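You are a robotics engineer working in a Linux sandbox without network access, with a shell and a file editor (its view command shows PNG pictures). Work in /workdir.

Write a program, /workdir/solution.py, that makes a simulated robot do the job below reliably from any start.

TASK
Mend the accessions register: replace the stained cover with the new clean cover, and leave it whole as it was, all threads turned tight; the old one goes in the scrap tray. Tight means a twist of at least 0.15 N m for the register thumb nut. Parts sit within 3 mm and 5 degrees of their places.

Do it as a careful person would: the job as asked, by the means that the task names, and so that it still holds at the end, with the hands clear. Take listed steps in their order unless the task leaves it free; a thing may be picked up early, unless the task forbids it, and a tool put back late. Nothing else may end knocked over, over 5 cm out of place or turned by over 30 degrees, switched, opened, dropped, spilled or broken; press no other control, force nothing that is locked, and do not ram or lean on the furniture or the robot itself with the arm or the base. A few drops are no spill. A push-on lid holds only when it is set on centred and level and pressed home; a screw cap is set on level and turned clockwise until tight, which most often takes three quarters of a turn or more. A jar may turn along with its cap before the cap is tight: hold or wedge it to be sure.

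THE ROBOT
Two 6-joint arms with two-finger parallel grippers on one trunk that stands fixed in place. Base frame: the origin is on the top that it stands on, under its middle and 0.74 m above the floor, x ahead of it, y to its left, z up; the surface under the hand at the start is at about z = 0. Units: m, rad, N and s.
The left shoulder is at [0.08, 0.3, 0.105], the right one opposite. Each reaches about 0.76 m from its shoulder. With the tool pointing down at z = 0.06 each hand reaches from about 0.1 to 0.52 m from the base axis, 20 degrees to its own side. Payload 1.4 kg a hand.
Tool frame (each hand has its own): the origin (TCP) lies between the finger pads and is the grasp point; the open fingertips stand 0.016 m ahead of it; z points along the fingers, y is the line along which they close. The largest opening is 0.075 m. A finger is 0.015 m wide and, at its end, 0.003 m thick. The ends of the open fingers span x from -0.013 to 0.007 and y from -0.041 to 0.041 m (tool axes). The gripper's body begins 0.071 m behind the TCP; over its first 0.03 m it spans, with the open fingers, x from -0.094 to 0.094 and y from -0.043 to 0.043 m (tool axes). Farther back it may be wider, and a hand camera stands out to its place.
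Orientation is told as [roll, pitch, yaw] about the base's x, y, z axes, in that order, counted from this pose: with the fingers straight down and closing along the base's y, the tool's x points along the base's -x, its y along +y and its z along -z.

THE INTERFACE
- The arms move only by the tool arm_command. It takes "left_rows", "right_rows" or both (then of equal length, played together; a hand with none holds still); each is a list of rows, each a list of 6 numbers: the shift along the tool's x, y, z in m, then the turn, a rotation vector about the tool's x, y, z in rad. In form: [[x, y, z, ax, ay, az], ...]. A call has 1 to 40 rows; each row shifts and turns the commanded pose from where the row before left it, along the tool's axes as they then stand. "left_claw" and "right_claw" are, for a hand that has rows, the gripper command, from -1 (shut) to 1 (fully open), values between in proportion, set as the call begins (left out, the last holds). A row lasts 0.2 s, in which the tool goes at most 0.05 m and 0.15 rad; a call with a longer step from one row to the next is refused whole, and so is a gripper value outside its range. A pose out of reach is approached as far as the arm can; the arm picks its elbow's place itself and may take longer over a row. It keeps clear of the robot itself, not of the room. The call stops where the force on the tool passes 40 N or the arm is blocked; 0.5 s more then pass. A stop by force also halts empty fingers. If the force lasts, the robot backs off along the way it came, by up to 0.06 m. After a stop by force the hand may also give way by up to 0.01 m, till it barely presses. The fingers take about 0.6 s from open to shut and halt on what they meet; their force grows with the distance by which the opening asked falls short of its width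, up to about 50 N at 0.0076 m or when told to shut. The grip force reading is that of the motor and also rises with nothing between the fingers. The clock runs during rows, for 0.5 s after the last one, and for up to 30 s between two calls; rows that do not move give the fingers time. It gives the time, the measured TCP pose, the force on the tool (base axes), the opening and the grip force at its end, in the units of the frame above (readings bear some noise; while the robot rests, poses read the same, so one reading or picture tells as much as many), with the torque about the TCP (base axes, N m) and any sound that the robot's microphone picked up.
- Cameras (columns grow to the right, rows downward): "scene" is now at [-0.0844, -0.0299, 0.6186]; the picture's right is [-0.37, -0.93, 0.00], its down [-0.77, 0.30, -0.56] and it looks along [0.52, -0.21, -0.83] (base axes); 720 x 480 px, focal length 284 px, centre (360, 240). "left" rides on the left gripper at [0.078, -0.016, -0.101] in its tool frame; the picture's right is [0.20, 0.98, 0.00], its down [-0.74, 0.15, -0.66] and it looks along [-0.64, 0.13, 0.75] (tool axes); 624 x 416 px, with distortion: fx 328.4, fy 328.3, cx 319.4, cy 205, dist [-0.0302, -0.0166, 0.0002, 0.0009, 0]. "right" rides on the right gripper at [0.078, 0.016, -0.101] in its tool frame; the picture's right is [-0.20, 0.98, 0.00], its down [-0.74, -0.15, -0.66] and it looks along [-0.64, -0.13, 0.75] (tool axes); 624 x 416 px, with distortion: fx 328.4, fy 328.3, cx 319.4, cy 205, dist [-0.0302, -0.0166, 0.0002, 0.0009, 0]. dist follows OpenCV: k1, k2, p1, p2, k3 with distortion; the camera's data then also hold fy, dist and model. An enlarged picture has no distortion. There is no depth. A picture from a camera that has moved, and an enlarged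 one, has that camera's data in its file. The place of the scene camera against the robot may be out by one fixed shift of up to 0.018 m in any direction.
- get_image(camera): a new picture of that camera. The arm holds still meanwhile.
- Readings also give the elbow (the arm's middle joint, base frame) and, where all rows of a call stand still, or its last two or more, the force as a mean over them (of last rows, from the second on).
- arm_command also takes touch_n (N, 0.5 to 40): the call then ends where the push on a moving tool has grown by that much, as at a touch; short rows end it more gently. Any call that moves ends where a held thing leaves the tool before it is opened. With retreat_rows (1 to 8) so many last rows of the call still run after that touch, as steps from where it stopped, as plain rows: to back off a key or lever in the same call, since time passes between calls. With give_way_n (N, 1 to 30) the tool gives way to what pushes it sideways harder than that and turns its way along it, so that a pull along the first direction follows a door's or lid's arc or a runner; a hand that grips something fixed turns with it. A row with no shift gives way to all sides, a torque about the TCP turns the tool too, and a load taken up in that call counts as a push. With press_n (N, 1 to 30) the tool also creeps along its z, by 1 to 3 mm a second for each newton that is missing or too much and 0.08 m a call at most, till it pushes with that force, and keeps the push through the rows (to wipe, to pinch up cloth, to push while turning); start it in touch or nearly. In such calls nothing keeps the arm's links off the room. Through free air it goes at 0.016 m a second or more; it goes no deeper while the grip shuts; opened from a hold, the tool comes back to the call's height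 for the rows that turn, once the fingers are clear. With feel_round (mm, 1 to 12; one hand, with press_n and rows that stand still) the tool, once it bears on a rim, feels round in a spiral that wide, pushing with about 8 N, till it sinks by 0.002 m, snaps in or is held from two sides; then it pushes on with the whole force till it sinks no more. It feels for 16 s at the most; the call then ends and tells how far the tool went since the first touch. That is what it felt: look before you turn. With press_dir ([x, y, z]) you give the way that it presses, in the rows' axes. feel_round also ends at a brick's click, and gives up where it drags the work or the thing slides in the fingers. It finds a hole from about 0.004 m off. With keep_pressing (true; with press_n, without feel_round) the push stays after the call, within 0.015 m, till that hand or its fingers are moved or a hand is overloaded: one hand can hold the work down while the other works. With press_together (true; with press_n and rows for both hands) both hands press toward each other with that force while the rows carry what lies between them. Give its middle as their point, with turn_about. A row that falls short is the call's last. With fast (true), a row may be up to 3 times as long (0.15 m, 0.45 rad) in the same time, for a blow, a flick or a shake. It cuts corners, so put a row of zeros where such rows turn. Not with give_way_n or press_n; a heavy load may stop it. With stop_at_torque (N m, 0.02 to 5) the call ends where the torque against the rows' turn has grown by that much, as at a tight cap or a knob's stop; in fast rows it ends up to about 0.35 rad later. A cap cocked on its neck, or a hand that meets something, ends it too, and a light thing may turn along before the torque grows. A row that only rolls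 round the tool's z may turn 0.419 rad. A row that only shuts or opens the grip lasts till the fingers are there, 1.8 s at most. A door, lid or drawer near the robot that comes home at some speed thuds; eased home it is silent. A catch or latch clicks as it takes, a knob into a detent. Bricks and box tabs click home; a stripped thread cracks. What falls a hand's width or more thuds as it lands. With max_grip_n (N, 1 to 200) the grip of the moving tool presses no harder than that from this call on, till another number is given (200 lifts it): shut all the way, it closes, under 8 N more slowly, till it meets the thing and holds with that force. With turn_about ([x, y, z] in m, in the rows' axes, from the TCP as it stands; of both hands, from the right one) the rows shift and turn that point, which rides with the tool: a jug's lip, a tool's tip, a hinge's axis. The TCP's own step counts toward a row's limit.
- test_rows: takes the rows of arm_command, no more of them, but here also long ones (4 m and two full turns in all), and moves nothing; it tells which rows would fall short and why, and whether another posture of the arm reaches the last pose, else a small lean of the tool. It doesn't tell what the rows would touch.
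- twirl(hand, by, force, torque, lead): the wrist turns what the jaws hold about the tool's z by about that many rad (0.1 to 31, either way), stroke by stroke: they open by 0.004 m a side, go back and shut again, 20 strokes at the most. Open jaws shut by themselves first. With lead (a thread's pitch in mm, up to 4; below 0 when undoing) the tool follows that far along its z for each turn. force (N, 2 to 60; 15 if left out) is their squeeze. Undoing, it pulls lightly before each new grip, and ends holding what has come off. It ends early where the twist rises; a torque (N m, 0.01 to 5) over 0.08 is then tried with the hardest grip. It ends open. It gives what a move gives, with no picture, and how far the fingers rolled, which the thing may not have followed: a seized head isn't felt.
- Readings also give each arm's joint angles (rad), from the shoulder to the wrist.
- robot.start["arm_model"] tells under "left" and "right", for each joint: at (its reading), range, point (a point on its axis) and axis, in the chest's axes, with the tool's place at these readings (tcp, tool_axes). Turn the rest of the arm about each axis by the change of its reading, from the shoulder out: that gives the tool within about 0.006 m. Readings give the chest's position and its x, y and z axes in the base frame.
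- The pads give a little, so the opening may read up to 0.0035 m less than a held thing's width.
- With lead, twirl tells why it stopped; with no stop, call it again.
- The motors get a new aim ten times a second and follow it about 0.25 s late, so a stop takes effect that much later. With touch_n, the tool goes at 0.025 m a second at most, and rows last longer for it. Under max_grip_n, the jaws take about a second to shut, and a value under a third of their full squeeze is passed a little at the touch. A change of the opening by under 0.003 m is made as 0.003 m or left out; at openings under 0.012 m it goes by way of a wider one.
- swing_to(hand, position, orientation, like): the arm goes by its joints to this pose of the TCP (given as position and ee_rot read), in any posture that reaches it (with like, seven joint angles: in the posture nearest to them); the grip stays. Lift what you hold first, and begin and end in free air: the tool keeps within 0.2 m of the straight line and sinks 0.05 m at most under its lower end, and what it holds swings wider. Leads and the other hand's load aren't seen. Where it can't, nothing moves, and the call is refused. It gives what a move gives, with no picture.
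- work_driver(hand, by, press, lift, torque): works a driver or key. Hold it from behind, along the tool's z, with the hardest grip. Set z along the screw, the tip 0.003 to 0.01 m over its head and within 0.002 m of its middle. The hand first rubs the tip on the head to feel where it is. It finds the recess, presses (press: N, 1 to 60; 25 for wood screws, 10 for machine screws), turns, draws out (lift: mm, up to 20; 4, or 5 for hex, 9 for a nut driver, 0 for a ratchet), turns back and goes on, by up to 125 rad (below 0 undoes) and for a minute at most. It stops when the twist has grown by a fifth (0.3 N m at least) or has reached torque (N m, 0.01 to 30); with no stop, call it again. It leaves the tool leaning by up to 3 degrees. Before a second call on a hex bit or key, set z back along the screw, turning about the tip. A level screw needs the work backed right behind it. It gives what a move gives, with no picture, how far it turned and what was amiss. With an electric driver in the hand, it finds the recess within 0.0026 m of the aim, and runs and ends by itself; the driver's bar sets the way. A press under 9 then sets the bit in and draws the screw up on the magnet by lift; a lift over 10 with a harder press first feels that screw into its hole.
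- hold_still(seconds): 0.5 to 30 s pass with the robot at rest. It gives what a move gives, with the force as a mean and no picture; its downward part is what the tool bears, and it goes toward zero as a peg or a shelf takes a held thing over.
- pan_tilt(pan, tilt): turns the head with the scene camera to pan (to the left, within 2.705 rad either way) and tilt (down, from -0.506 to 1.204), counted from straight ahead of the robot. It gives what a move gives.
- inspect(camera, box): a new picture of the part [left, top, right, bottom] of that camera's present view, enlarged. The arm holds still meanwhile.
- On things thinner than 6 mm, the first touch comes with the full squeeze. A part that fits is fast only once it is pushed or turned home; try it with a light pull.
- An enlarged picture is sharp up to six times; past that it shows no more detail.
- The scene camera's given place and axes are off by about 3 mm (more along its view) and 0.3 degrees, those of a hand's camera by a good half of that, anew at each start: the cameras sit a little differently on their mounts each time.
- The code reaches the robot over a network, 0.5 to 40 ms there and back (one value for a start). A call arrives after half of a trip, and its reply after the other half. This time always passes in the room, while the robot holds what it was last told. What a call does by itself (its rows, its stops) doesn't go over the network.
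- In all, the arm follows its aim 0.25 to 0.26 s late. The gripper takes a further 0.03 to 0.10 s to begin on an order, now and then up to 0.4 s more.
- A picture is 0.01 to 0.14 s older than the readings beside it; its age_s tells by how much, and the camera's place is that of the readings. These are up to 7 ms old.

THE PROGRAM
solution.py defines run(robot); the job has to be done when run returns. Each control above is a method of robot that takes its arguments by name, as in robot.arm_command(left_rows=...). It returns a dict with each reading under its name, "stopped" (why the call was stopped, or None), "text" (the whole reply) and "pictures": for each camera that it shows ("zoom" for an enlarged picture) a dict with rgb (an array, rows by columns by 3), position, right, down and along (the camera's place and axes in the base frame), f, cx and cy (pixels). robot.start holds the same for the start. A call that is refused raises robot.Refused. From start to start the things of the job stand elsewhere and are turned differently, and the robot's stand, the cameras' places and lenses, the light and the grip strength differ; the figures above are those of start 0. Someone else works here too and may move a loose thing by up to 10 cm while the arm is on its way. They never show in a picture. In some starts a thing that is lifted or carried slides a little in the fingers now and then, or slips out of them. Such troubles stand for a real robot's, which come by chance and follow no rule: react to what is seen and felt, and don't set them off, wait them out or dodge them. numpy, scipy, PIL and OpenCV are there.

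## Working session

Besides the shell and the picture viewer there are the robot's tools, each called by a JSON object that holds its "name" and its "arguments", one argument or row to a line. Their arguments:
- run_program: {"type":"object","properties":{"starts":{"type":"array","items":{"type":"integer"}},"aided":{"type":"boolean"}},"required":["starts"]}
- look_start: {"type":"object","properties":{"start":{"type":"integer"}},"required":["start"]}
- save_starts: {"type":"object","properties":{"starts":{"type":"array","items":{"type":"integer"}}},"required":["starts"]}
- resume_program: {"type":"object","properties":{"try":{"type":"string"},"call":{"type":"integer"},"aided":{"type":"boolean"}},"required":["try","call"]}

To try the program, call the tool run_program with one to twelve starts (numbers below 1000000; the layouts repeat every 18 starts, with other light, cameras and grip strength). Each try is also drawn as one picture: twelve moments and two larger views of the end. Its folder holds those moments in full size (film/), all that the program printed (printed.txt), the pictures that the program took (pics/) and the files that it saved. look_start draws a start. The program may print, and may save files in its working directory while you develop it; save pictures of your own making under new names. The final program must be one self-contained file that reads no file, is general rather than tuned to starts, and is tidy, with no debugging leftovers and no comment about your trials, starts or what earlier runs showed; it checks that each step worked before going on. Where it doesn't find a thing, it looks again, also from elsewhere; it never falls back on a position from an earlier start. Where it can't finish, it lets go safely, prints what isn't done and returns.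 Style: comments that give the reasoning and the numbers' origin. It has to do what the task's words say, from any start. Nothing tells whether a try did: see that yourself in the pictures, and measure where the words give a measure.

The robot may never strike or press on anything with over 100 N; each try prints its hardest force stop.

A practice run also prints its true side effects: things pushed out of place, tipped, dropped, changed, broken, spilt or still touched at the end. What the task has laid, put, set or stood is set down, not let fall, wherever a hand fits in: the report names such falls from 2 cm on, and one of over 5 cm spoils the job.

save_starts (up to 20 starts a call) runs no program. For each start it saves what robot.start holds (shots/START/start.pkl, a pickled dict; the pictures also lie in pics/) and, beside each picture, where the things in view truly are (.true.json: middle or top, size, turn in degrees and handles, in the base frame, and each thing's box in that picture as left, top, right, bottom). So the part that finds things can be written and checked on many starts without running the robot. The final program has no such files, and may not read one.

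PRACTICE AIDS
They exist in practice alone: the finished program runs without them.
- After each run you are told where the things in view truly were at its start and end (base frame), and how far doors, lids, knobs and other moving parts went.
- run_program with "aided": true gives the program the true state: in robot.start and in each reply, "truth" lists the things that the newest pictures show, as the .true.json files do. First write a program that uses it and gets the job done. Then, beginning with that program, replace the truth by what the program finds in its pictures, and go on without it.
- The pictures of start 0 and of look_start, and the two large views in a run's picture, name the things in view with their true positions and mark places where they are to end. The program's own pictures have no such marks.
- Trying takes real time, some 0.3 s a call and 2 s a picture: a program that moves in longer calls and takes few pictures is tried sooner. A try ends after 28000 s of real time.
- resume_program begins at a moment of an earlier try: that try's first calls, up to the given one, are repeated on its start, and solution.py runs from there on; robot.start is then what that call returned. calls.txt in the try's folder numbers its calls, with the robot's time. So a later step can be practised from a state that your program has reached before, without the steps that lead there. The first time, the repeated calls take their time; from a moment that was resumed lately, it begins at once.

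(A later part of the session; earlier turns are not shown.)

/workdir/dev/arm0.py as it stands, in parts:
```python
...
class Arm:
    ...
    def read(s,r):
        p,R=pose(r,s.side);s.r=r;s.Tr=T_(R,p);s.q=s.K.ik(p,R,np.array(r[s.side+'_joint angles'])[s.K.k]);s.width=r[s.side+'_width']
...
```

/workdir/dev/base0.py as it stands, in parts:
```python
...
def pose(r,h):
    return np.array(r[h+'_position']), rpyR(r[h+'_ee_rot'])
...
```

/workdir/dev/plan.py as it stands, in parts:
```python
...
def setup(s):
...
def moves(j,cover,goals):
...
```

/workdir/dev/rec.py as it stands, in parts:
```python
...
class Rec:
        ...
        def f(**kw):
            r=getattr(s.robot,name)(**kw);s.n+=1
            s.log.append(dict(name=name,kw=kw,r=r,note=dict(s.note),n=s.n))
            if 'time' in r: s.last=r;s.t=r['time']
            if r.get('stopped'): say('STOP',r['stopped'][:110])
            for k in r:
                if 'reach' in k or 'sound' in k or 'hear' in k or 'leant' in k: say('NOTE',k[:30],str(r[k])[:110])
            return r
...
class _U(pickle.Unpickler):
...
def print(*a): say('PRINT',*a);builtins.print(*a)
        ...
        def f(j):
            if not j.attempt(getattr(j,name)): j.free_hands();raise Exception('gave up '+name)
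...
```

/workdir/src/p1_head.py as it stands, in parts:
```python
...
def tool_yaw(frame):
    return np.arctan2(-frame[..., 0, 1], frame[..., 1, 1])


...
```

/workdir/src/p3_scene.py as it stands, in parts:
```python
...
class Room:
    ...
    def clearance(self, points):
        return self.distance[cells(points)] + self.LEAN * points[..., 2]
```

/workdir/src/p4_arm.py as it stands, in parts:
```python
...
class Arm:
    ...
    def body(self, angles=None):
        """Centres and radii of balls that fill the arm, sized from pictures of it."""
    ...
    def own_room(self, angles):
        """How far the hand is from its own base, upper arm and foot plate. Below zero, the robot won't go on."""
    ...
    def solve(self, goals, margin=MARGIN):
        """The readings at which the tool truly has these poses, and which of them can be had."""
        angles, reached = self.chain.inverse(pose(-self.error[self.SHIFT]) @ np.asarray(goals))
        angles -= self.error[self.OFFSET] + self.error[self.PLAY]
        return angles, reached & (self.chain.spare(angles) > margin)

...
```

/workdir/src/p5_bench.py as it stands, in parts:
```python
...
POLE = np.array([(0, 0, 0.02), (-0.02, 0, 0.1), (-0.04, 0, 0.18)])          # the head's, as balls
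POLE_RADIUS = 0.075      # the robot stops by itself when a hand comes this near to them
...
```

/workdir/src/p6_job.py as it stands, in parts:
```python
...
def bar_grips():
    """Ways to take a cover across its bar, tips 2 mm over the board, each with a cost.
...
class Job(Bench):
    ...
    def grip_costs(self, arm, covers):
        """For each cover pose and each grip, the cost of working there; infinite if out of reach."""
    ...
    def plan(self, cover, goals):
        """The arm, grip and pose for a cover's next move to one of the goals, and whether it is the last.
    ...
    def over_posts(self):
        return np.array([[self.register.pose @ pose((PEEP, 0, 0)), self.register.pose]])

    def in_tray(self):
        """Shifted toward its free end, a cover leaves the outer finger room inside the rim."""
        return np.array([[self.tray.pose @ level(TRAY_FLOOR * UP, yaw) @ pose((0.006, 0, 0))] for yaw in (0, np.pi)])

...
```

```bash
cd /workdir; cat dev/g.sh dev/tr.sh; bash dev/g.sh 042_start50 'PRINT|STOP|=====|DROPPED|EXAM|NOTE' | cut -c1-220 | tail -50
```

```text
for d in /workdir/runs/$1*; do echo == $d; grep -E "PRINT|STOP|EXAM|RESULT|NOTE|DROPPED${2:+|$2}" $d/trace.txt | cut -c1-170; done
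awk -v a=$2 -v b=$3 '{n=substr($1,2)+0} n>=a&&n<=b' /workdir/runs/$1/trace.txt | cut -c1-${4:-165} | sed 's/  */ /g'
[65 177] STOP stopped in row 8 (left hand): the held thing left the tool; the commanded pose is now the measured one
[66 178] PRINT Trouble: the thumb nut has slipped or was stopped on its way
[86 216] EXAM from [235. 131.  33.] to [232.5 131.1  34.9] tilt 31 true [([220, 136, 34], 31), ([323, 174, 42], 0)]
[92 244] STOP stopped in row 10 (left hand): the held thing left the tool; the commanded pose is now the measured one
[96 248] DROPPED thumb nut 4 11
[96 248] PRINT Trouble: the thumb nut has slipped or was stopped on its way
[98 252] STOP stopped in row 15 (left hand): the force on the tool changed by as much as was asked; the commanded pose now l
[176 436] ===== scrap_old_cover
[192 470] STOP stopped in row 1 (left hand): the force on the tool passed its limit at 40 N (the readings are from after the 
[198 482] DROPPED stained cover 14 28
[198 482] PRINT Trouble: the stained cover has slipped or was stopped on its way
[244 567] ===== fit_new_cover
[256 589] DROPPED clean cover 16 22
[256 589] PRINT Trouble: the clean cover has slipped or was stopped on its way
[279 633] STOP stopped in row 12 (left hand): the held thing left the tool; the commanded pose is now the measured one
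[281 634] PRINT Trouble: the clean cover has slipped
[323 726] ===== put_nuts_on
[332 743] EXAM from [217. 127.   8.] to [219.7 125.1   1.7] tilt 81 true [([199, 129, 13], 90), ([141, 99, 7], 0)]
[337 789] STOP stopped in row 13 (left hand): the force on the tool passed its limit at 42 N (the readings are from after the
[339 792] PRINT Trouble: the jaws missed a thumb nut
[355 824] EXAM from [218. 118.   8.] to [214.  114.7  12.6] tilt 90 true [([201, 121, 12], 90), ([141, 99, 7], 0)]
[378 894] EXAM from [175. -59.   8.] to [176.7 -62.5  11.8] tilt 1 true [([160, -54, 7], 0), ([141, 99, 7], 0)]
[397 954] STOP stopped in row 9 (left hand): the held thing left the tool; the commanded pose is now the measured one
[400 959] PRINT Trouble: the thumb nut has slipped
[420 999] EXAM from [155.  94.   8.] to [154.2  89.8   9.3] tilt 1 true [([160, -54, 7], 0), ([141, 98, 7], 0)]
[564 1298] NOTE left hand out of reach, approa row 13 (row 13: the arm would meet the other arm; short by 0.009 m and 0.07 rad)
[565 1299] PRINT Trouble: the left arm was stopped on its way
[566 1300] NOTE right hand out of reach, appro row 1 (row 1: the arm would meet the other arm; short by 0.008 m and 0.035 rad)
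[568 1302] NOTE right hand out of reach, appro row 1 (row 1: the arm would meet the other arm; short by 0.013 m and 0.035 rad)
[585 1338] EXAM from [175. -59.   8.] to [175.9 -60.9  11.6] tilt 1 true [([160, -54, 7], 0), ([332, 171, 42], 0)]
[598 1389] NOTE left hand out of reach, approa row 21 (row 21: the arm would meet the other arm; short by 0.004 m and 0.017 rad)
[599 1390] PRINT Trouble: the left arm was stopped on its way
[600 1391] NOTE right hand out of reach, appro row 3 (row 3: the arm would meet the other arm; short by 0.01 m and 0.035 rad)
[602 1392] NOTE right hand out of reach, appro row 1 (row 1: the arm would meet the other arm; short by 0.014 m and 0.035 rad)
[618 1427] EXAM from [175. -59.   8.] to [173.  -62.2   8.8] tilt 0 true [([160, -54, 7], 0), ([332, 171, 42], 0)]
[632 1479] NOTE left hand out of reach, approa row 20 (row 20: the arm would meet the other arm; short by 0.003 m and 0.017 rad)
[633 1480] PRINT Trouble: the left arm was stopped on its way
[634 1481] NOTE right hand out of reach, appro row 3 (row 3: the arm would meet the other arm; short by 0.007 m and 0.017 rad)
[636 1483] NOTE right hand out of reach, appro row 1 (row 1: the arm would meet the other arm; short by 0.014 m and 0.035 rad)
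[652 1517] EXAM from [175. -59.   8.] to [172.  -62.8   8.5] tilt 1 true [([160, -54, 7], 0), ([332, 171, 42], 0)]
[665 1568] NOTE left hand out of reach, approa row 20 (row 20: the arm would meet the other arm; short by 0.009 m and 0.035 rad)
[666 1569] PRINT Trouble: the left arm was stopped on its way
[667 1570] NOTE right hand out of reach, appro row 2 (row 2: the arm would meet the other arm; short by 0.019 m and 0.07 rad)
[669 1572] NOTE right hand out of reach, appro row 1 (row 1: the arm would meet the other arm; short by 0.014 m and 0.035 rad)
[686 1608] EXAM from [175. -59.   8.] to [170.4 -62.9   8.6] tilt 0 true [([160, -54, 7], 0), ([332, 171, 42], 0)]
[700 1660] NOTE left hand out of reach, approa row 21 (row 21: the arm would meet the other arm; short by 0.023 m and 0.087 rad)
[701 1661] PRINT Trouble: the left arm was stopped on its way
[704 1666] NOTE left hand out of reach, approa row 3 (row 3: the arm would meet the other arm; short by 0.008 m and 0.035 rad)
[705 1666] PRINT Trouble: the left arm was stopped on its way
[706 1668] PRINT aceback (most recent call last):
```

```bash
cd /workdir; bash dev/tr.sh 042_start50 183 197 200; echo; bash dev/tr.sh 042_start50 324 339 180; echo; bash dev/tr.sh 042_start50 556 569 180; cat /tmp/att2.out | cut -c1-120
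```

```text
[183 451] fit register_edges OK 299 0.800 [-1.4 -3. 2.5] [ 0. -2.1 -2.3]
[184 451] fit cover_edges OK 423 0.960 [ 0.7 -0.5 2.3] [0.2 0.7 1.3]
[184 451] SURVEY stain est [308 73 29] -83 t0 true [293 77 29] -84.0 t0; clean est [286 347 7] 85 t0 true [270 350 7] 85.0 t0;
[184 451] > draw_near stained cover
[184 451] > pick_cover left stained cover 
[184 451] > approach left stained cover 0.052
[186 462] mv l 13 tcp [289.6 162.9 91.6] miss [-2. -0.3 -0.1] [ 5 -3 2 5 1 5] w 51.700 F [-0.1 -0.5 2.5] Mz -0.070
[187 462] fit register_edges OK 167 0.720 [ 2.4 -0.3 1.2] [ 0.1 1.1 -0.6]
[188 466] mv l 2 tcp [288.4 165.1 58.7] miss [-1.8 0.1 -0.6] [ 2 2 0 7 -1 4] w 51.700 F [-1. 0.4 2.5] Mz -0.110
[189 466] fit register_edges OK 158 0.720 [1. 0.3 0.3] [ 0. 0.2 -0. ]
[190 468] mv l 2 tcp [287.3 168.1 44. ] miss [-3.1 2.5 2.4] [-3 -5 -7 25 -3 -9] w 51.700 F [-0.2 -0.1 4.1] Mz 0.020
[191 470] mv l 1 tcp [286.9 166.8 43.6] miss [-3.7 1.3 1.9] [ 4 -4 -6 24 -1 -6] w 51.500 F [-1.4 1.2 8.3] Mz -0.130
[191 470] > take left stained cover 0.028 50
[192 470] STOP stopped in row 1 (left hand): the force on the tool passed its limit at 40 N (the readings are from after the 
[194 471] fit register_edges OK 124 0.820 [-2.3 1.3 1.7] [ 0.3 0.3 -0.1]
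[195 475] mv l 13 tcp [287.2 167.2 86.6] miss [-4.2 3. -3.9] [ 1 7 8 12 3 -1] w 28.100 F [ 0.3 0.6 -3.2] Mz -0.020
[196 475] fit cover_edges OK 164 0.850 [ 0.2 -1. 0.7] [-0.1 0.4 0.6]
[196 475] > carry left 
[196 475] > move_load left 
[197 480] mv l 14 tcp [339.1 8.1 63.4] miss [-2.6 2.5 -5.7] [ 1 11 5 8 2 1] w 28.100 F [-2.5 2.3 -1.1] Mz -0.050

[324 730] mv l 15 tcp [271.2 301.4 274.9] miss [-1.2 2.1 1.9] [-26 -6 -4 2 -22 -18] w 52.400 F [-0.1 -0.3 -2.3] Mz -0.020
[326 731] SURVEY
[326 731] > examine thumb nut
[328 738] mv l 20 tcp [216.6 124.3 85.8] miss [-0.1 -2.4 0.8] [ -1 -5 -1 -6 -11 1] w 75.000 F [ 0.1 -0.4 1.6] Mz 0.060
[331 743] mv l 18 tcp [216.7 127.9 85.2] miss [-0. 1.2 0.1] [ 0 0 -1 4 5 -3] w 75.000 F [ 2.4 -2.8 1.6] Mz -0.060
[332 743] EXAM from [217. 127. 8.] to [219.7 125.1 1.7] tilt 81 true [([199, 129, 13], 90), ([141, 99, 7], 0)]
[332 743] > turn_over thumb nut
[334 783] mv l 34 tcp [221.7 124.1 74.9] miss [ 0.1 -1.6 0.3] [-2 0 -2 -5 -6 3] w 75.000 F [ 2. -3.1 1.1] Mz 0.030
[335 784] mv l 2 tcp [218.7 130. 43.9] miss [-2.9 4.4 14.4] [ 15 -27 -38 84 17 -1] w 51.700 F [-3.1 2.1 17.6] Mz -0.110
[336 786] mv l 3 tcp [217.4 131.2 39.3] miss [-4.2 5.6 24.8] [ 14 -57 -60 134 12 0] w 51.200 F [-9.1 5. 29.2] Mz -0.170
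[337 789] STOP stopped in row 13 (left hand): the force on the tool passed its limit at 42 N (the readings are from after the
[338 790] mv l 13 T tcp [218.4 130.5 43.7] miss [-3.1 4.9 43.2] [ 14 -104 -102 208 15 -1] w 51.900 F [-0.6 0.7 4.3] Mz -0.030
[339 792] PRINT Trouble: the jaws missed a thumb nut
[339 792] > start_afresh

[556 1281] mv l 2 T tcp [344.8 168.4 57.4] miss [ 0.3 1.5 -0.5] [-5 1 1 2 -1 12] w 23.800 F [-4.4 2. -0.5] Mz 0.200
[557 1284] mv l 8 T tcp [343.4 167.8 57.6] miss [ 0.2 0.5 -0.3] [-2 1 0 5 2 33] w 23.700 F [-3.8 0. -0.6] Mz 0.330
[558 1286] mv l 3 T tcp [343.1 167.7 57.7] miss [ 0.2 0.1 -0.2] [-7 1 1 4 -7 34] w 23.700 F [-3.5 1.2 0.2] Mz 0.340
[559 1288] mv l 3 T tcp [343.8 169.1 57.8] miss [1.1 1.3 0. ] [-4 1 -2 3 6 17] w 23.400 F [-3.4 0.8 -0.1] Mz 0.200
[560 1291] mv l 8 T tcp [344.5 168.7 57.6] miss [ 2.1 -0.5 -0.2] [-7 -1 1 -7 1 46] w 23.100 F [-4.7 2.4 -0.1] Mz 0.500
[560 1291] TIGHTENED 1 0.540 -> -0.274 0.500
[562 1294] mv l 3 tcp [341.3 168.1 86.8] miss [-1.2 0.2 0.5] [ 1 -5 4 1 0 -1] w 52.100 F [ 0.4 0.6 -1.9] Mz 0.020
[562 1294] > hold
[562 1294] > pick_nut thumb nut
[562 1294] > approach left thumb nut 0.052
[564 1298] NOTE left hand out of reach, approa row 13 (row 13: the arm would meet the other arm; short by 0.009 m and 0.07 rad)
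[565 1299] mv l 20 tcp [260.1 110. 104.6] miss [ 81.2 168.5 19.6] [-562 -367 401 -34 -1 631] w 52.100 F [-2. 3.3 -2.8] Mz 0.050
[565 1299] PRINT Trouble: the left arm was stopped on its way
[565 1299] > start_afresh
[565 1299] > release
[566 1300] NOTE right hand out of reach, appro row 1 (row 1: the arm would meet the other arm; short by 0.008 m and 0.035 rad)
[568 1302] NOTE right hand out of reach, appro row 1 (row 1: the arm would meet the other arm; short by 0.013 m and 0.035 rad)
[569 1303] mv r 5 tcp [315.3 -19.8 39.1] miss [ 0. 0. -47.2] [ 0 39 138 -176 0 0] w 0.000 F [ 0.8 0.3 14.5] Mz -0.020
[569 1303] > survey 
041/124/294 true   0 z  7 |   1° z 8.0 m147 |   1° z 8.6 m145 |   1° z 8.4 m144 36s
041/124/477 true   0 z  7 |   1° z 7.4 m157 |   1° z 6.6 m155 |   1° z 7.3 m156 36s
041/17/386 true   0 z  7 |   0° z 7.0 m158 |   0° z 7.0 m154 |   0° z 6.9 m151 23s
041/3/362 true  46 z 47 |  47° z47.2 m151 |  47° z47.2 m151 |  47° z47.2 m151 31s
041/3/388 true 180 z 43 | 180° z40.1 m161 | 180° z40.2 m160 | 180° z40.2 m156 15s
041/3/413 true  90 z 13 |  91° z 9.6 m161 |  91° z10.8 m154 |  91° z 9.4 m160 16s
041/3/438 true   0 z  7 |   1° z 6.0 m156 |   1° z 6.1 m156 |   1° z 6.5 m157 16s
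041/4/312 true   0 z  7 |   1° z 8.3 m148 |   1° z 8.7 m148 |   1° z 8.1 m147 13s
041/4/337 true   0 z  7 |   1° z 6.9 m156 |   1° z 7.1 m157 |   1° z 6.7 m156 14s
041/6/329 true 180 z  7 | 177° z 4.9 m148 | 177° z 4.9 m141 | 177° z 4.0 m146 16s
041/6/354 true  90 z 13 |  91° z10.6 m149 |  91° z10.4 m145 |  91° z10.5 m151 24s
041/6/381 true   0 z  7 |   2° z 6.1 m149 |   3° z10.1 m138 |   2° z 5.5 m149 16s
```

```bash
cd /workdir; for s in 13 41 52 38 11 3; do bash dev/g.sh 042_start$s/ 2>/dev/null | cut -c1-150; done | grep -v "^==.*start3[0-9]" | head -90; ls -la runs/042_start13/log.pkl
```

```text
== /workdir/runs/042_start13/calls.txt
== /workdir/runs/042_start13/f000.jpg
== /workdir/runs/042_start13/f005.jpg
== /workdir/runs/042_start13/f006.jpg
== /workdir/runs/042_start13/f010.jpg
== /workdir/runs/042_start13/f012.jpg
== /workdir/runs/042_start13/f016.jpg
== /workdir/runs/042_start13/f019.jpg
== /workdir/runs/042_start13/f021.jpg
== /workdir/runs/042_start13/f025.jpg
== /workdir/runs/042_start13/f030.jpg
== /workdir/runs/042_start13/f040.jpg
== /workdir/runs/042_start13/f042.jpg
== /workdir/runs/042_start13/f045.jpg
== /workdir/runs/042_start13/f050.jpg
== /workdir/runs/042_start13/f054.jpg
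== /workdir/runs/042_start13/f058.jpg
== /workdir/runs/042_start13/f062.jpg
== /workdir/runs/042_start13/f066.jpg
== /workdir/runs/042_start13/f070.jpg
== /workdir/runs/042_start13/f074.jpg
== /workdir/runs/042_start13/f078.jpg
== /workdir/runs/042_start13/f082.jpg
== /workdir/runs/042_start13/f086.jpg
== /workdir/runs/042_start13/f089.jpg
== /workdir/runs/042_start13/f092.jpg
== /workdir/runs/042_start13/f095.jpg
== /workdir/runs/042_start13/f099.jpg
== /workdir/runs/042_start13/f102.jpg
== /workdir/runs/042_start13/f104.jpg
== /workdir/runs/042_start13/f107.jpg
== /workdir/runs/042_start13/f112.jpg
== /workdir/runs/042_start13/f116.jpg
== /workdir/runs/042_start13/f120.jpg
== /workdir/runs/042_start13/f124.jpg
== /workdir/runs/042_start13/f128.jpg
== /workdir/runs/042_start13/f132.jpg
== /workdir/runs/042_start13/f136.jpg
== /workdir/runs/042_start13/f140.jpg
== /workdir/runs/042_start13/f144.jpg
== /workdir/runs/042_start13/f148.jpg
== /workdir/runs/042_start13/f151.jpg
== /workdir/runs/042_start13/f154.jpg
== /workdir/runs/042_start13/f157.jpg
== /workdir/runs/042_start13/f161.jpg
== /workdir/runs/042_start13/f169.jpg
== /workdir/runs/042_start13/f170.jpg
== /workdir/runs/042_start13/f173.jpg
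== /workdir/runs/042_start13/f175.jpg
== /workdir/runs/042_start13/f180.jpg
== /workdir/runs/042_start13/f182.jpg
== /workdir/runs/042_start13/f185.jpg
== /workdir/runs/042_start13/f188.jpg
== /workdir/runs/042_start13/f198.jpg
== /workdir/runs/042_start13/f199.jpg
== /workdir/runs/042_start13/f200.jpg
== /workdir/runs/042_start13/f203.jpg
== /workdir/runs/042_start13/f204.jpg
== /workdir/runs/042_start13/f205.jpg
== /workdir/runs/042_start13/f208.jpg
== /workdir/runs/042_start13/f210.jpg
== /workdir/runs/042_start13/f215.jpg
== /workdir/runs/042_start13/f217.jpg
== /workdir/runs/042_start13/f220.jpg
== /workdir/runs/042_start13/f223.jpg
== /workdir/runs/042_start13/f231.jpg
== /workdir/runs/042_start13/f232.jpg
== /workdir/runs/042_start13/f233.jpg
== /workdir/runs/042_start13/f236.jpg
== /workdir/runs/042_start13/f237.jpg
== /workdir/runs/042_start13/f238.jpg
== /workdir/runs/042_start13/f241.jpg
== /workdir/runs/042_start13/f243.jpg
== /workdir/runs/042_start13/f247.jpg
== /workdir/runs/042_start13/f249.jpg
== /workdir/runs/042_start13/f251.jpg
== /workdir/runs/042_start13/f255.jpg
== /workdir/runs/042_start13/f262.jpg
== /workdir/runs/042_start13/f263.jpg
== /workdir/runs/042_start13/f264.jpg
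== /workdir/runs/042_start13/f268.jpg
== /workdir/runs/042_start13/f270.jpg
== /workdir/runs/042_start13/f276.jpg
== /workdir/runs/042_start13/f278.jpg
== /workdir/runs/042_start13/f280.jpg
== /workdir/runs/042_start13/f281.jpg
== /workdir/runs/042_start13/f289.jpg
== /workdir/runs/042_start13/f294.jpg
== /workdir/runs/042_start13/f298.jpg
== /workdir/runs/042_start13/f303.jpgls: cannot access 'runs/042_start13/log.pkl': No such file or directory
```

```bash
cd /workdir; cat > dev/g.sh <<'EOF'
for d in /workdir/runs/$1; do echo == $d; grep -E "PRINT|STOP|EXAM|RESULT|NOTE|DROPPED${2:+|$2}" $d/trace.txt | cut -c1-150; done
EOF
for s in 13 41 52 38 11 3; do bash dev/g.sh 042_start$s | grep -v "stopped on its way"; done
```

```text
== /workdir/runs/042_start13
[184 449] DROPPED stained cover 6 15
[189 459] STOP stopped in row 19 (left hand): the force on the tool changed by as much as was asked; the commanded pose now l
[219 514] DROPPED stained cover 8 11
[319 722] DROPPED thumb nut 8 24
[321 727] STOP stopped in row 15 (left hand): the force on the tool changed by as much as was asked; the commanded pose now l
[360 818] EXAM from [337. 231.   8.] to [342.5 248.8   7.2] tilt 0 true [([346, 252, 7], 0), ([340, 225, 7], 0)]
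[376 880] PRINT Trouble: the left hand cannot get down to the thumb nut
[411 968] EXAM from [337. 231.   8.] to [342.9 249.2   7.7] tilt 0 true [([346, 252, 7], 0), ([340, 225, 7], 0)]
[428 1031] PRINT Trouble: the left hand cannot get down to the thumb nut
[463 1118] EXAM from [337. 232.   8.] to [336.1 220.4   8.3] tilt 1 true [([346, 252, 7], 0), ([340, 225, 7], 0)]
[652 1531] PRINT Trouble: the jaws missed a thumb nut
== /workdir/runs/042_start41
[134 336] DROPPED thumb nut 11 17
[164 394] DROPPED stained cover 19 20
[187 441] NOTE right hand out of reach, appro row 3 (row 3: the arm would meet the robot's body; short by 0.006 m and 0.0 rad)
[189 443] NOTE right hand out of reach, appro row 1 (row 1: the arm would meet the robot's body; short by 0.004 m and 0.017 rad)
[191 445] NOTE right hand out of reach, appro row 1 (row 1: the arm would meet the robot's body; short by 0.005 m and 0.017 rad)
[193 446] NOTE right hand out of reach, appro row 1 (row 1: the arm would meet the robot's body; short by 0.005 m and 0.017 rad)
[195 448] NOTE right hand out of reach, appro row 1 (row 1: the arm would meet the robot's body; short by 0.004 m and 0.017 rad)
[196 449] PRINT Trouble: the right hand cannot get down to the clean cover
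[207 478] NOTE right hand out of reach, appro row 1 (row 1: the arm would meet the other arm; short by 0.017 m and 0.052 rad)
[210 481] NOTE right hand out of reach, appro row 5 (row 5: the arm would meet the other arm; short by 0.01 m and 0.0 rad)
[212 483] NOTE right hand out of reach, appro row 3 (row 3: the arm would meet the other arm; short by 0.007 m and 0.017 rad)
[214 485] NOTE right hand out of reach, appro row 1 (row 1: the arm would meet the other arm; short by 0.023 m and 0.052 rad)
[216 487] NOTE right hand out of reach, appro row 1 (row 1: the arm would meet the other arm; short by 0.02 m and 0.052 rad)
[218 488] NOTE right hand out of reach, appro row 1 (row 1: the arm would meet the other arm; short by 0.022 m and 0.052 rad)
[219 490] PRINT Trouble: the right hand cannot get down to the clean cover
[220 490] NOTE right hand out of reach, appro row 1 (row 1: the arm would meet the other arm; short by 0.012 m and 0.035 rad)
[222 492] NOTE right hand out of reach, appro row 1 (row 1: the arm would meet the other arm; short by 0.011 m and 0.035 rad)
[242 534] DROPPED clean cover 8 14
[246 540] DROPPED clean cover 9 10
[295 650] EXAM from [335. 216.   8.] to [334.1 212.9   6. ] tilt 2 true [([295, 294, 7], 0), ([340, 214, 7], 0)]
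== /workdir/runs/042_start52
[71 186] DROPPED thumb nut 2 12
[73 190] STOP stopped in row 17 (left hand): the force on the tool changed by as much as was asked; the commanded pose now l
[93 228] EXAM from [349. 149.  44.] to [350.5 147.9  46.7] tilt 39 true [([354, 151, 46], 38), ([442, 117, 42], 0)]
[115 283] EXAM from [276. 164.   8.] to [279.9 164.2   8.9] tilt 1 true [([283, 166, 7], 0), ([442, 117, 42], 0)]
[206 516] STOP stopped in row 9 (left hand): the held thing left the tool; the commanded pose is now the measured one
[209 518] PRINT Trouble: the stained cover has slipped
[254 605] STOP stopped in row 9 (right hand): the held thing left the tool; the commanded pose is now the measured one
[256 606] PRINT Trouble: the stained cover has slipped
[284 667] STOP stopped in row 10 (right hand): the held thing left the tool; the commanded pose is now the measured one
[286 668] PRINT Trouble: the stained cover has slipped
[315 727] DROPPED stained cover 2 4
[317 732] STOP stopped in row 16 (left hand): the force on the tool changed by as much as was asked; the commanded pose now l
== /workdir/runs/042_start38
[162 385] DROPPED stained cover 17 25
[212 503] DROPPED stained cover 5 8
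[245 568] DROPPED clean cover 7 15
[267 611] STOP stopped in row 10 (left hand): the held thing left the tool; the commanded pose is now the measured one
[270 614] PRINT Trouble: the clean cover has slipped
[313 692] DROPPED clean cover 4 20
[419 1007] PRINT Trouble: the thumb nut is not where it was
[437 1049] EXAM from [434. 162.   8.] to [436.2 160.6   9.5] tilt 2 true [([221, 85, 7], 0), ([449, 159, 7], 0)]
[538 1283] NOTE left hand out of reach, approa row 1 (row 1: the arm can't take that pose from this posture; short by 0.0 m and 0.07 rad)
== /workdir/runs/042_start11
[66 174] DROPPED thumb nut 8 12
[169 416] DROPPED stained cover 15 24
[173 422] DROPPED stained cover 7 14
[174 426] STOP stopped in row 16 (left hand): the force on the tool changed by as much as was asked; the commanded pose now l
[257 586] EXAM from [177. 122.   8.] to [175.2 121.3   9.1] tilt 1 true [([184, 123, 7], 0), ([258, 236, 7], 0)]
[346 811] PRINT Trouble: the thumb nut is not where it was
[363 847] EXAM from [168. 179.   8.] to [167.1 177.7   8. ] tilt 0 true [([176, 180, 7], 0), ([340, 176, 42], 0)]
== /workdir/runs/042_start3
[166 392] DROPPED stained cover 9 21
[170 398] DROPPED stained cover 4 7
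[171 402] STOP stopped in row 16 (right hand): the force on the tool changed by as much as was asked; the commanded pose now 
[217 487] PRINT Trouble: the clean cover is not where it was
[362 803] DROPPED thumb nut 7 8
[364 807] STOP stopped in row 14 (left hand): the force on the tool changed by as much as was asked; the commanded pose now l
[402 897] EXAM from [261.  70.  30.] to [271.9  67.8  32.3] tilt 95 true [([275, 76, 44], 19), ([370, 105, 42], 0)]
[426 986] EXAM from [257. 150.   8.] to [258.4 152.5   8.2] tilt 177 true [([254, 153, 7], 180), ([377, 107, 42], 0)]
[448 1048] EXAM from [250. 203.   8.] to [248.7 203.2  11.5] tilt 90 true [([245, 203, 13], 90), ([377, 107, 42], 0)]
[470 1118] EXAM from [229. 149.   8.] to [228.  148.9   8.3] tilt 0 true [([224, 152, 7], 0), ([377, 107, 42], 0)]
```

```bash
cd /workdir; bash dev/tr.sh 042_start52 202 208 150; bash dev/g.sh 042_start52 SURVEY | grep SURVEY | sed -n 3,9p;  bash dev/tr.sh 042_start52 249 255 150; bash dev/tr.sh 042_start52 279 285 150; echo; bash dev/tr.sh 042_start13 644 654 150; echo; bash dev/tr.sh 042_start41 176 211 150 | grep -v NOTE
```

```text
[202 509] fit register_edges OK 157 0.820 [ 1.2 -0. 0.6] [ 0. 0.2 -0.1]
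[203 511] mv l 2 tcp [400.3 128.3 42.9] miss [ 0.5 -1.8 0.1] [ 2 8 -14 8 -4 -1] w 52.500 F [-0.1 -0.5 2.6] Mz 0.020
[203 511] > take left stained cover 0.028 50
[205 513] fit register_edges OK 110 0.890 [0.1 0.7 1.3] [ 0. 0.5 -0.1]
[206 516] STOP stopped in row 9 (left hand): the held thing left the tool; the commanded pose is now the measured one
[207 517] mv l 12 tcp [400.6 129.5 70.1] miss [ 0.4 -0.4 -17.9] [ 2 -1 73 -73 3 0] w 0.000 F [ 0.3 0.1 -0.2] Mz 0.000
[208 518] mv l 2 tcp [400. 129.9 86.4] miss [-0.1 0. -1.7] [ 1 1 5 -4 1 1] w 0.000 F [-4.5 2. -2.6] Mz -0.040
[109 271] SURVEY
[197 493] SURVEY stain est [362  46  29] -114 t0 true [368  49  29] -115.0 t0; clean est [294 317   7] -41 t0 true [301 319   7] -41.0 t0;
[219 530] SURVEY stain est [365  46  29] -114 t0 true [369  49  29] -115.0 t0; clean est [294 317   7] -41 t0 true [301 319   7] -41.0 t0;
[223 541] SURVEY stain est [363  45  29] -114 t0 true [369  49  29] -115.0 t0; clean est [294 317   7] -41 t0 true [301 319   7] -41.0 t0;
[267 620] SURVEY stain est [330 -21  32] -114 t0 true [338 -17  29] -115.0 t0; clean est [294 317   7] -41 t0 true [301 319   7] -41.0 t0;
[273 633] SURVEY stain est [330 -21  32] -114 t0 true [338 -17  29] -115.0 t0; clean est [294 317   7] -41 t0 true [301 319   7] -41.0 t0;
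[297 682] SURVEY stain est [331 -17  32] -114 t0 true [340 -14  29] -114.0 t0; clean est [294 317   7] -41 t0 true [301 319   7] -41.0 t0;
[249 598] mv r 2 tcp [365.9 51.4 44.4] miss [-1.3 -4.6 1.1] [-3 -5 5 16 1 -3] w 51.700 F [5.5 5.5 1.6] Mz -0.010
[250 599] mv r 1 tcp [369.1 57.4 44.7] miss [1.9 1.3 1.5] [-2 -1 -4 -6 1 1] w 51.700 F [-2.8 -7.3 -1.3] Mz 0.000
[251 600] mv r 1 tcp [368.6 56.9 44.5] miss [1.4 0.9 1.3] [-1 -3 0 -6 1 -1] w 51.700 F [3. 1.6 3.1] Mz 0.000
[251 600] > take right stained cover 0.028 50
[253 602] fit register_edges OK 87 0.740 [-0.4 0.9 -0.2] [0.1 0. 0. ]
[254 605] STOP stopped in row 9 (right hand): the held thing left the tool; the commanded pose is now the measured one
[255 606] mv r 8 tcp [369.7 57.4 71.1] miss [ 1.9 1.6 -1.3] [ -1 1 3 -14 1 -1] w 0.000 F [-0.7 -1. -0.4] Mz -0.020
[279 659] mv r 2 tcp [367.6 59.2 45.4] miss [-3.4 -1.8 1.4] [ 1 -1 -7 22 -8 0] w 52.000 F [2.8 6.1 3. ] Mz -0.030
[280 660] mv r 1 tcp [373.6 62.9 46. ] miss [2.6 1.8 1.8] [-2 -1 -4 -9 2 1] w 52.000 F [0.6 3.6 1.4] Mz -0.060
[281 662] mv r 1 tcp [370.5 64. 45.4] miss [-0.5 2.9 1.2] [ 4 -2 -1 -7 1 1] w 52.000 F [ 0. -0.1 0.8] Mz -0.050
[281 662] > take right stained cover 0.028 50
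[283 663] fit register_edges OK 87 0.740 [-1.1 1.8 0.9] [ 0. 0. -0.2]
[284 667] STOP stopped in row 10 (right hand): the held thing left the tool; the commanded pose is now the measured one
[285 668] mv r 9 tcp [372. 63. 75.2] miss [ 1.2 1. -0.7] [-2 0 3 -9 -3 -1] w 0.000 F [-1. -0.2 -0.3] Mz 0.030

[644 1514] fit register_edges OK 111 0.710 [-0.5 -0.2 -0.1] [ 0. 0. -0.1]
[645 1515] mv l 1 tcp [425.1 206. 58.8] miss [-0.6 -0.2 1. ] [ 0 -7 6 -5 0 -11] w 51.900 F [0.1 0.3 2. ] Mz -0.020
[647 1522] mv l 15 F T tcp [426.9 209.3 58.4] miss [ 0.5 -0.4 0.6] [ 2 2 -4 0 1 14] w 23.900 F [ 4.4 -1.7 -1.1] Mz 0.100
[648 1526] mv l 15 F tcp [427. 204.6 60.8] miss [ 1.4 -1.6 3. ] [ 3 0 -12 7 -1 -3] w 51.900 F [ 4.4 0.6 -0.6] Mz -0.060
[649 1526] fit register_edges OK 111 0.740 [-0.1 -0.1 -0.3] [ 0.1 -0. 0. ]
[650 1527] mv l 1 tcp [427. 206.6 60.7] miss [1.3 0.5 2.9] [-2 -5 -4 1 -1 4] w 51.900 F [ 5.6 -0.7 0. ] Mz -0.050
[651 1529] mv l 1 tcp [425.1 205. 56.9] miss [-0.6 -1.2 -0.9] [ 3 -1 5 -4 0 2] w 51.900 F [0.6 0.4 2.1] Mz 0.060
[652 1531] PRINT Trouble: the jaws missed a thumb nut
[652 1531] > start_afresh
[654 1534] mv l 3 tcp [429.4 204.9 89.2] miss [ 3.3 -0.3 2.9] [ -1 2 -13 -1 0 -6] w 52.400 F [ 0.9 0.6 -2.7] Mz 0.030
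[654 1534] > release

[178 418] fit page_edges OK 319 0.940 [ 2.6 -3.7 5.5] [-0.1 0.2 0.4]
[179 418] fit cover_edges OK 334 0.720 [-3.6 -4.1 -0.5] [-0.1 -0.8 -1.5]
[180 418] fit cover_edges OK 404 0.970 [-0.2 1.1 -1.1] [0.3 0.2 0.3]
[180 418] SURVEY stain est [ 332 -381 7] -88 t0 true [ 336 -379 11] -88.0 t0; clean est [227 173 7] 0 t0 true [234 172 7] 0.0 t0;
[181 427] CHECKPOINT scrap_old_cover call 181
[181 427] ===== fit_new_cover
[181 427] > draw_near clean cover
[181 427] > pick_cover right clean cover 
[181 427] > approach right clean cover 0.052
[183 435] mv r 27 tcp [137.5 166.1 84.4] miss [ 1.9 -0.4 -0.6] [-4 -3 8 -6 -1 -2] w 50.300 F [-1. -7.7 -2.1] Mz -0.060
[184 435] fit cover_edges OK 259 0.990 [ 6.3 4.4 -4.4] [-1. -1.1 1.7]
[185 440] mv r 2 tcp [135.8 170.8 37.2] miss [ 2.2 0.9 -2.1] [-2 9 -7 0 5 -3] w 50.300 F [2.2 6.8 1.1] Mz 0.050
[186 440] fit cover_edges OK 262 0.990 [ 1.4 3.8 -0.9] [-0.5 -0.1 0.2]
[188 442] mv r 2 tcp [133.9 169.9 27.8] miss [1.3 0.6 6.9] [ -1 2 -31 32 4 -4] w 50.300 F [0.2 3.2 0.4] Mz 0.050
[190 444] mv r 1 tcp [133.9 169.9 27.8] miss [1.2 1.2 8.1] [ -1 0 -33 32 3 -3] w 50.300 F [ 1.9 5.3 -0.5] Mz 0.060
[192 446] mv r 1 tcp [133.9 169.9 27.8] miss [1.2 1.2 8.1] [ -1 0 -33 32 3 -3] w 50.300 F [ 0.6 4.9 -0.6] Mz 0.030
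[194 447] mv r 1 tcp [133.9 169.9 27.8] miss [1.2 1.2 8.1] [ -1 0 -33 32 3 -3] w 50.300 F [1.1 3.8 0. ] Mz 0.040
[196 449] mv r 1 tcp [133.9 169.9 27.8] miss [1.2 1.2 8.1] [ -1 0 -33 32 3 -3] w 50.300 F [1.8 4.5 0.1] Mz 0.050
[196 449] PRINT Trouble: the right hand cannot get down to the clean cover
[196 449] > start_afresh
[197 451] mv r 6 tcp [133.8 170.4 96.2] miss [-0. -0.1 8. ] [ -1 -31 23 -18 -3 -2] w 50.300 F [ 0.1 -6.7 -2.1] Mz 0.040
[197 451] > release
[197 451] > survey 
[198 458] mv r 27 tcp [ 250.9 -307.8 263.6] miss [-4.6 -2.1 -5.6] [-27 -12 28 1 -23 -16] w 50.300 F [0.5 1.7 2.1] Mz 0.030
[201 459] fit page_edges OK 319 0.940 [ 2.6 -3.7 5.5] [-0.1 -0.6 -0.8]
[202 459] fit cover_edges OK 335 0.730 [-3.6 -4.1 -0.5] [-0.1 -0.8 -1.5]
[203 459] fit cover_edges OK 405 0.980 [-0.2 1.1 -1.1] [0.3 0.2 0.3]
[203 459] SURVEY stain est [ 332 -381 7] -88 t0 true [ 336 -379 11] -88.0 t0; clean est [227 173 7] 0 t0 true [234 172 7] 0.0 t0;
[203 459] > draw_near clean cover
[203 459] > pick_cover right clean cover 
[203 459] > approach right clean cover 0.052
[205 475] mv r 29 tcp [130. 164.8 90.5] miss [-5.5 -4. 5.5] [ 5 -42 58 -16 -13 5] w 50.300 F [-1. -2.1 -0.2] Mz -0.060
[206 475] fit cover_edges OK 288 0.840 [ 2.7 2. -1. ] [-0.4 -0.6 0.7]
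[208 480] mv r 3 tcp [130.3 163.7 83. ] miss [-3.4 -6.7 44.1] [ 1 39 -250 227 -14 -14] w 50.300 F [ 0.7 0.6 -0.3] Mz -0.030
[209 480] fit cover_edges OK 287 0.840 [ 0.1 1.1 -0.7] [-0.2 -0. 0.1]
[211 482] mv r 6 tcp [132. 165. 42.6] miss [-1.6 -5.6 21.1] [ 0 15 -110 124 -7 -12] w 50.300 F [1.4 8.4 0.6] Mz 0.080
```

```bash
cd /workdir; bash dev/tr.sh 042_start41 228 285 120 | grep -E "> (pick|draw|put_d|take)|SURVEY|DROPPED"; cat dev/plan.py; cat dev/lib.py; ls shots | tr '\n' ' '; for r in runs/0[34]*_start{5,23,113}; do echo $r; grep -E "> pick_cover|NOTE|PRINT" $r/trace.txt | cut -c1-130; done 2>/dev/null | head -40
```

```text
[229 500] SURVEY stain est [ 332 -381 7] -88 t0 true [ 336 -379 11] -88.0 t0; clean est [227 173 7] 0 t0 true [23
[229 500] > draw_near clean cover
[229 500] > pick_cover right clean cover 
[236 523] > take right clean cover 0.028 50
[242 534] DROPPED clean cover 8 14
[246 540] DROPPED clean cover 9 10
[256 558] SURVEY stain est [ 332 -381 7] -88 t0 true [ 336 -379 11] -88.0 t0; clean est [273 -23 45] -50 t7 true [
[256 558] > draw_near clean cover
[256 558] > pick_cover left clean cover 
[262 579] > take left clean cover 0.028 50
[278 621] > put_down left 0.052
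exec(open('/workdir/dev/lib.py').read())
def setup(s):
    global Overhead
    rb=R();rb.start=shot(s);j=Job(rb);tr=shot_truth(s)
    j.register.lies(tpose(tr,'stained cover')[0],.001);j.old.lies(j.register.pose,.001);j.new.lies(tpose(tr,'clean cover')[0],.001);j.tray.lies(tpose(tr,'scrap tray')[0],.001)
    lf=[t for t in tr if t['name']=='register leaflet'][0];L=level(lf['centre'],np.radians(lf['yaw']))
    ov=R();ov.seen=np.ones(GRID.shape[:2],bool);ov.wood=ov.seen;loc=(GRID-L[:2,3])@L[:2,:2];ov.white=(loc[...,1]>-.096)&(abs(loc[...,0])<.21+.3*(loc[...,1]+.096))
    for a in j.arms: a.angles=REST.copy()
    j.survey=lambda t:None;j.scene=lambda:None;_O=Overhead;Overhead=lambda *a:ov;j.find_things()
    for p in j.posts_near_first():
        a=j.worker;a.angles=j.arc(p,[.5],.02)[0];a.load=j.nuts[p];j.turns_out[p]=None;j.nuts[p].lies(j.parking_place(),.001);a.load=None
    a.angles=REST.copy();Overhead=_O
    return j
def moves(j,cover,goals):
    out=''
    for k in range(2):
        m=j.slide_plan(cover)
        if m: cover.pose=pose(m[2])@cover.pose;out+=f" slide {m[2][:2].round(2)} at {m[1][:2,3]}"
    for k in range(3):
        try: m=j.plan(cover,goals)
        except Trouble as e: return out+f' FAIL {e}'
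        arm,grip,goal,last=m;arm.angles=arm.solve([level((*cover.pose[:2,3],j.carrying_height(cover,cover.pose[None])[0]),heading(cover.pose))@grip])[0][0]
        arm.mount=np.eye(4);arm.held=inv(grip);arm.load=cover;arm.follow=lambda p:setattr(arm,'p',p) or True;j.check_load=lambda a:None
        try: j.carry(arm,goal);c=j.clearance(arm,arm.p,arm.tool_at(arm.p)@inv(grip));c=f'{c.min()*1e3:.0f}'+' o%.0f'%(arm.own_room(arm.p).min()*1e3)
        except Trouble as e: c='FAIL '+str(e)
        r=lambda P:norm(((P@grip)[:3,3]-arm.base)[:2])
        out+=f' [{arm.side[0]} t{tilt_of(grip):.2f} y{grip[1,3]*1e3:.0f} r{r(cover.pose):.2f}>{r(goal):.2f} c{c}'+('' if last else f' via {goal[:3,3].round(2)} {np.degrees(heading(goal)):.0f}')+']';cover.pose=goal;arm.angles=REST.copy();arm.load=None
        if last: return out
    return out+' FAIL many'
if __name__=='__main__':
  for s in range(18):
    j=setup(s);print(s,moves(j,j.old,j.in_tray()),'|',moves(j,j.new,j.over_posts()),flush=True)
import glob,pickle,time,json,os,sys
exec(''.join(open(f).read() for f in sorted(glob.glob('/workdir/src/p*.py'))))
np.set_printoptions(precision=3,suppress=True,linewidth=200)
def loadlog(run): return pickle.load(open(f'/workdir/runs/{run}/log.pkl','rb'))
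def shot(s): return pickle.load(open(f'/workdir/shots/{s}/start.pkl','rb'))
def shot_truth(s): return json.load(open(glob.glob(f'/workdir/shots/{s}/pics/*scene*.true.json')[0]))['things']
def tpose(things,name): return [level([*t['centre'][:2],t['foot_top_z'][0]],np.radians(t['yaw'])) for t in things if t['name']==name and 'centre' in t]
def montage(ims,cols,name,rgb=True):
    h=max(i.shape[0] for i in ims);w=max(i.shape[1] for i in ims);W=np.zeros((h*((len(ims)+cols-1)//cols),w*cols,3),'u1')
    for k,i in enumerate(ims):
        if i.ndim==2: i=np.dstack([i]*3)
        W[k//cols*h:k//cols*h+i.shape[0],k%cols*w:k%cols*w+i.shape[1]]=np.clip(i,0,255)
    cv2.imwrite(name,W[...,::-1] if rgb else W)
def draw(view,frame,model,name=None):
    im=view.image.astype('u1');E=model(inv(frame)[:3,3]);found,across,seen,sharp=find_edges(view,frame,E,3);u=view.pixels(place(frame,E[:,:3]))
    good=sharp&(abs(((u-found)*across).sum(1))<1.5)
    for p,s,g in zip(u,seen,good):
        if s: cv2.circle(im,(int(round(p[0])),int(round(p[1]))),1,(0,255,0) if g else (0,128,255),-1)
    if name: cv2.imwrite(name,im[...,::-1])
    return im
class R: pass
0 1 10 11 12 13 14 15 16 17 18 19 2 20 21 22 23 24 25 26 27 28 29 3 30 31 32 33 34 35 4 45 46 5 6 7 8 9 runs/0[34]*_start5
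runs/0[34]*_start23
runs/036_start113
[155 350] > pick_cover right stained cover 
[181 395] > pick_cover right clean cover 
[186 405] PRINT Trouble: the clean cover is not where it was
[201 441] > pick_cover left clean cover 
```

{"name": "save_starts", "arguments": {
  "starts": [41,50,59,77]
}}

```text
shots/41: start.pkl, pics/000_scene.true.json, pics/000_right.true.json, pics/000_left.true.json
shots/50: start.pkl, pics/000_scene.true.json, pics/000_right.true.json, pics/000_left.true.json
shots/59: start.pkl, pics/000_scene.true.json, pics/000_right.true.json, pics/000_left.true.json
shots/77: start.pkl, pics/000_scene.true.json, pics/000_right.true.json, pics/000_left.true.json
```

```bash
cd /workdir; python dev/plan.py 2>&1 | cut -c1-190; cat > /tmp/t.py <<'EOF'
__name__='x';exec(open('/workdir/dev/plan.py').read())
j=setup(41);moves(j,j.old,j.in_tray());j.top=None;c=j.new
grips,costs=map(np.array,zip(*bar_grips()))
for a in j.arms:
    h=j.grip_costs(a,c.pose[None])[0];t=j.grip_costs(a,j.over_posts()[0]).max(0)
    low,ok=a.solve(c.pose@grips,.07);cl=j.clearance(a,low);own=a.own_room(low)
    ce,ra=a.body(low);oc,orr=a.other.body();oth=(cdist(ce.reshape(-1,3),oc[0])-orr).min(1).reshape(len(low),-1)-ra
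    pole=cdist(ce.reshape(-1,3),POLE).min(1).reshape(len(low),-1)-ra-POLE_RADIUS
    print(a.side,'min here',h.min())
    for k in np.argsort(h+np.minimum(t,5))[:8]: print('  ',k,'yaw %.0f tilt %.2f y %.0f'%(np.degrees(tool_yaw(grips[k])),grips[k][1,2],grips[k][1,3]*1e3),'h %.2f t %.2f clear %.0f own %.0f other %.0f(%d) pole %.0f'%(h[k],t[k],cl[k]*1e3,own[k]*1e3,oth[k].min()*1e3,oth[k].argmin(),pole[k].min()*1e3))
print(j.arms[0].base,j.arms[1].base)
EOF
python /tmp/t.py
```

```text
0  [r t0.00 y-2 r0.32>0.28 c88 o89] |  [l t0.00 y-2 r0.30>0.43 c30 o102]
1  [r t0.30 y-3 r0.52>0.29 c33 o74] |  [l t0.00 y-2 r0.28>0.40 c15 o103]
2  [r t0.30 y-7 r0.48>0.29 c64 o109] |  [l t0.00 y2 r0.23>0.15 c34 o29 via [0.3  0.33 0.  ] 22] [l t0.00 y-2 r0.16>0.38 c37 o32]
3  [r t0.30 y-7 r0.47>0.29 c60 o108] |  [l t0.00 y-2 r0.14>0.38 c21 o16]
4  [r t0.15 y-0 r0.48>0.29 c43 o85] |  [l t0.00 y-2 r0.27>0.29 c67 o75]
5  [r t0.00 y-2 r0.37>0.28 c56 o79] |  [r t0.15 y-4 r0.48>0.33 c17 o87]
6  [l t0.45 y-9 r0.39>0.52 c36 o146] |  [l t0.00 y-2 r0.27>0.38 c56 o86]
7  [r t0.30 y-7 r0.48>0.29 c72 o109] |  [l t0.00 y-2 r0.36>0.37 c76 o104]
8  [l t0.30 y-7 r0.20>0.50 c28 o79] |  [l t0.00 y-2 r0.21>0.24 c46 o49]
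9  [l t0.45 y-9 r0.29>0.52 c38 o90] |  [l t0.30 y-3 r0.16>0.17 c26 o21 via [0.29 0.42 0.  ] 45] [l t0.00 y-2 r0.17>0.32 c37 o32]
10  [r t0.15 y-4 r0.46>0.29 c40 o111] |  slide [0.06 0.  ] at [0. 0.] [l t0.00 y-2 r0.17>0.35 c32 o40]
11  [l t0.30 y-7 r0.26>0.48 c76 o106] |  [l t0.00 y-2 r0.27>0.29 c56 o80]
12  [r t0.15 y-4 r0.41>0.29 c79 o116] |  slide [0.06 0.  ] at [0. 0.] [l t0.00 y2 r0.19>0.33 c32 o39]
13  [l t0.00 y-2 r0.40>0.37 c44 o102] |  slide [-0.11  0.05] at [0. 0.] [l t0.00 y-2 r0.47>0.38 c118 o113]
14  [l t0.30 y-7 r0.25>0.50 c28 o106] |  [l t0.00 y2 r0.20>0.16 c36 o31 via [0.27 0.43 0.  ] 45] [l t0.00 y-2 r0.16>0.29 c24 o19]
15  [r t0.45 y-9 r0.51>0.29 c33 o85] |  [l t0.00 y-2 r0.41>0.33 c20 o65]
16  [l t0.00 y-2 r0.38>0.39 c56 o104 via [ 0.34 -0.02  0.02] -113] [r t0.00 y2 r0.48>0.29 c57 o89] |  [l t0.00 y-2 r0.19>0.38 c60 o57]
17  [l t0.00 y-2 r0.41>0.37 c44 o112] |  slide [-0.09  0.  ] at [0. 0.] [l t0.15 y-4 r0.48>0.36 c104 o138]
left min here 0.6274985343993367
   25 yaw -90 tilt 0.00 y -16 h 0.70 t 0.27 clear 13 own 8 other 300(19) pole 71
   29 yaw -90 tilt 0.15 y -18 h 0.63 t 0.42 clear 22 own 17 other 272(19) pole 62
   27 yaw -90 tilt 0.00 y -30 h 0.69 t 0.48 clear 22 own 17 other 286(19) pole 64
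   30 yaw -90 tilt 0.15 y -32 h 0.63 t 0.63 clear 31 own 26 other 258(19) pole 56
   35 yaw -90 tilt 0.30 y -21 h 0.71 t 0.57 clear 25 own 20 other 247(19) pole 55
   40 yaw -90 tilt 0.43 y -5 h 0.97 t 0.45 clear 9 own 4 other 241(19) pole 53
   41 yaw -90 tilt 0.43 y -23 h 0.79 t 0.72 clear 27 own 22 other 223(19) pole 45
   36 yaw -90 tilt 0.30 y -35 h 0.78 t 0.78 clear 39 own 34 other 233(19) pole 49
right min here 0.3
   8 yaw 90 tilt 0.15 y -4 h 0.43 t 0.15 clear 11 own 132 other 25(21) pole 48
   14 yaw 90 tilt 0.30 y -7 h 0.30 t 0.30 clear 26 own 182 other 40(21) pole 53
   9 yaw 90 tilt 0.15 y -22 h 0.43 t 0.42 clear 26 own 146 other 40(21) pole 54
   20 yaw 90 tilt 0.43 y -9 h 0.45 t 0.45 clear 42 own 187 other 56(21) pole 46
   15 yaw 90 tilt 0.30 y -25 h 0.57 t 0.57 clear 43 own 185 other 57(21) pole 47
   10 yaw 90 tilt 0.15 y -36 h 0.63 t 0.63 clear 39 own 154 other 53(21) pole 50
   21 yaw 90 tilt 0.43 y -27 h 0.72 t 0.76 clear 42 own 170 other 73(21) pole 42
   16 yaw 90 tilt 0.30 y -39 h 0.78 t 0.78 clear 44 own 176 other 69(21) pole 44
[0.06 0.3  0.  ] [ 0.06 -0.3   0.  ]
```

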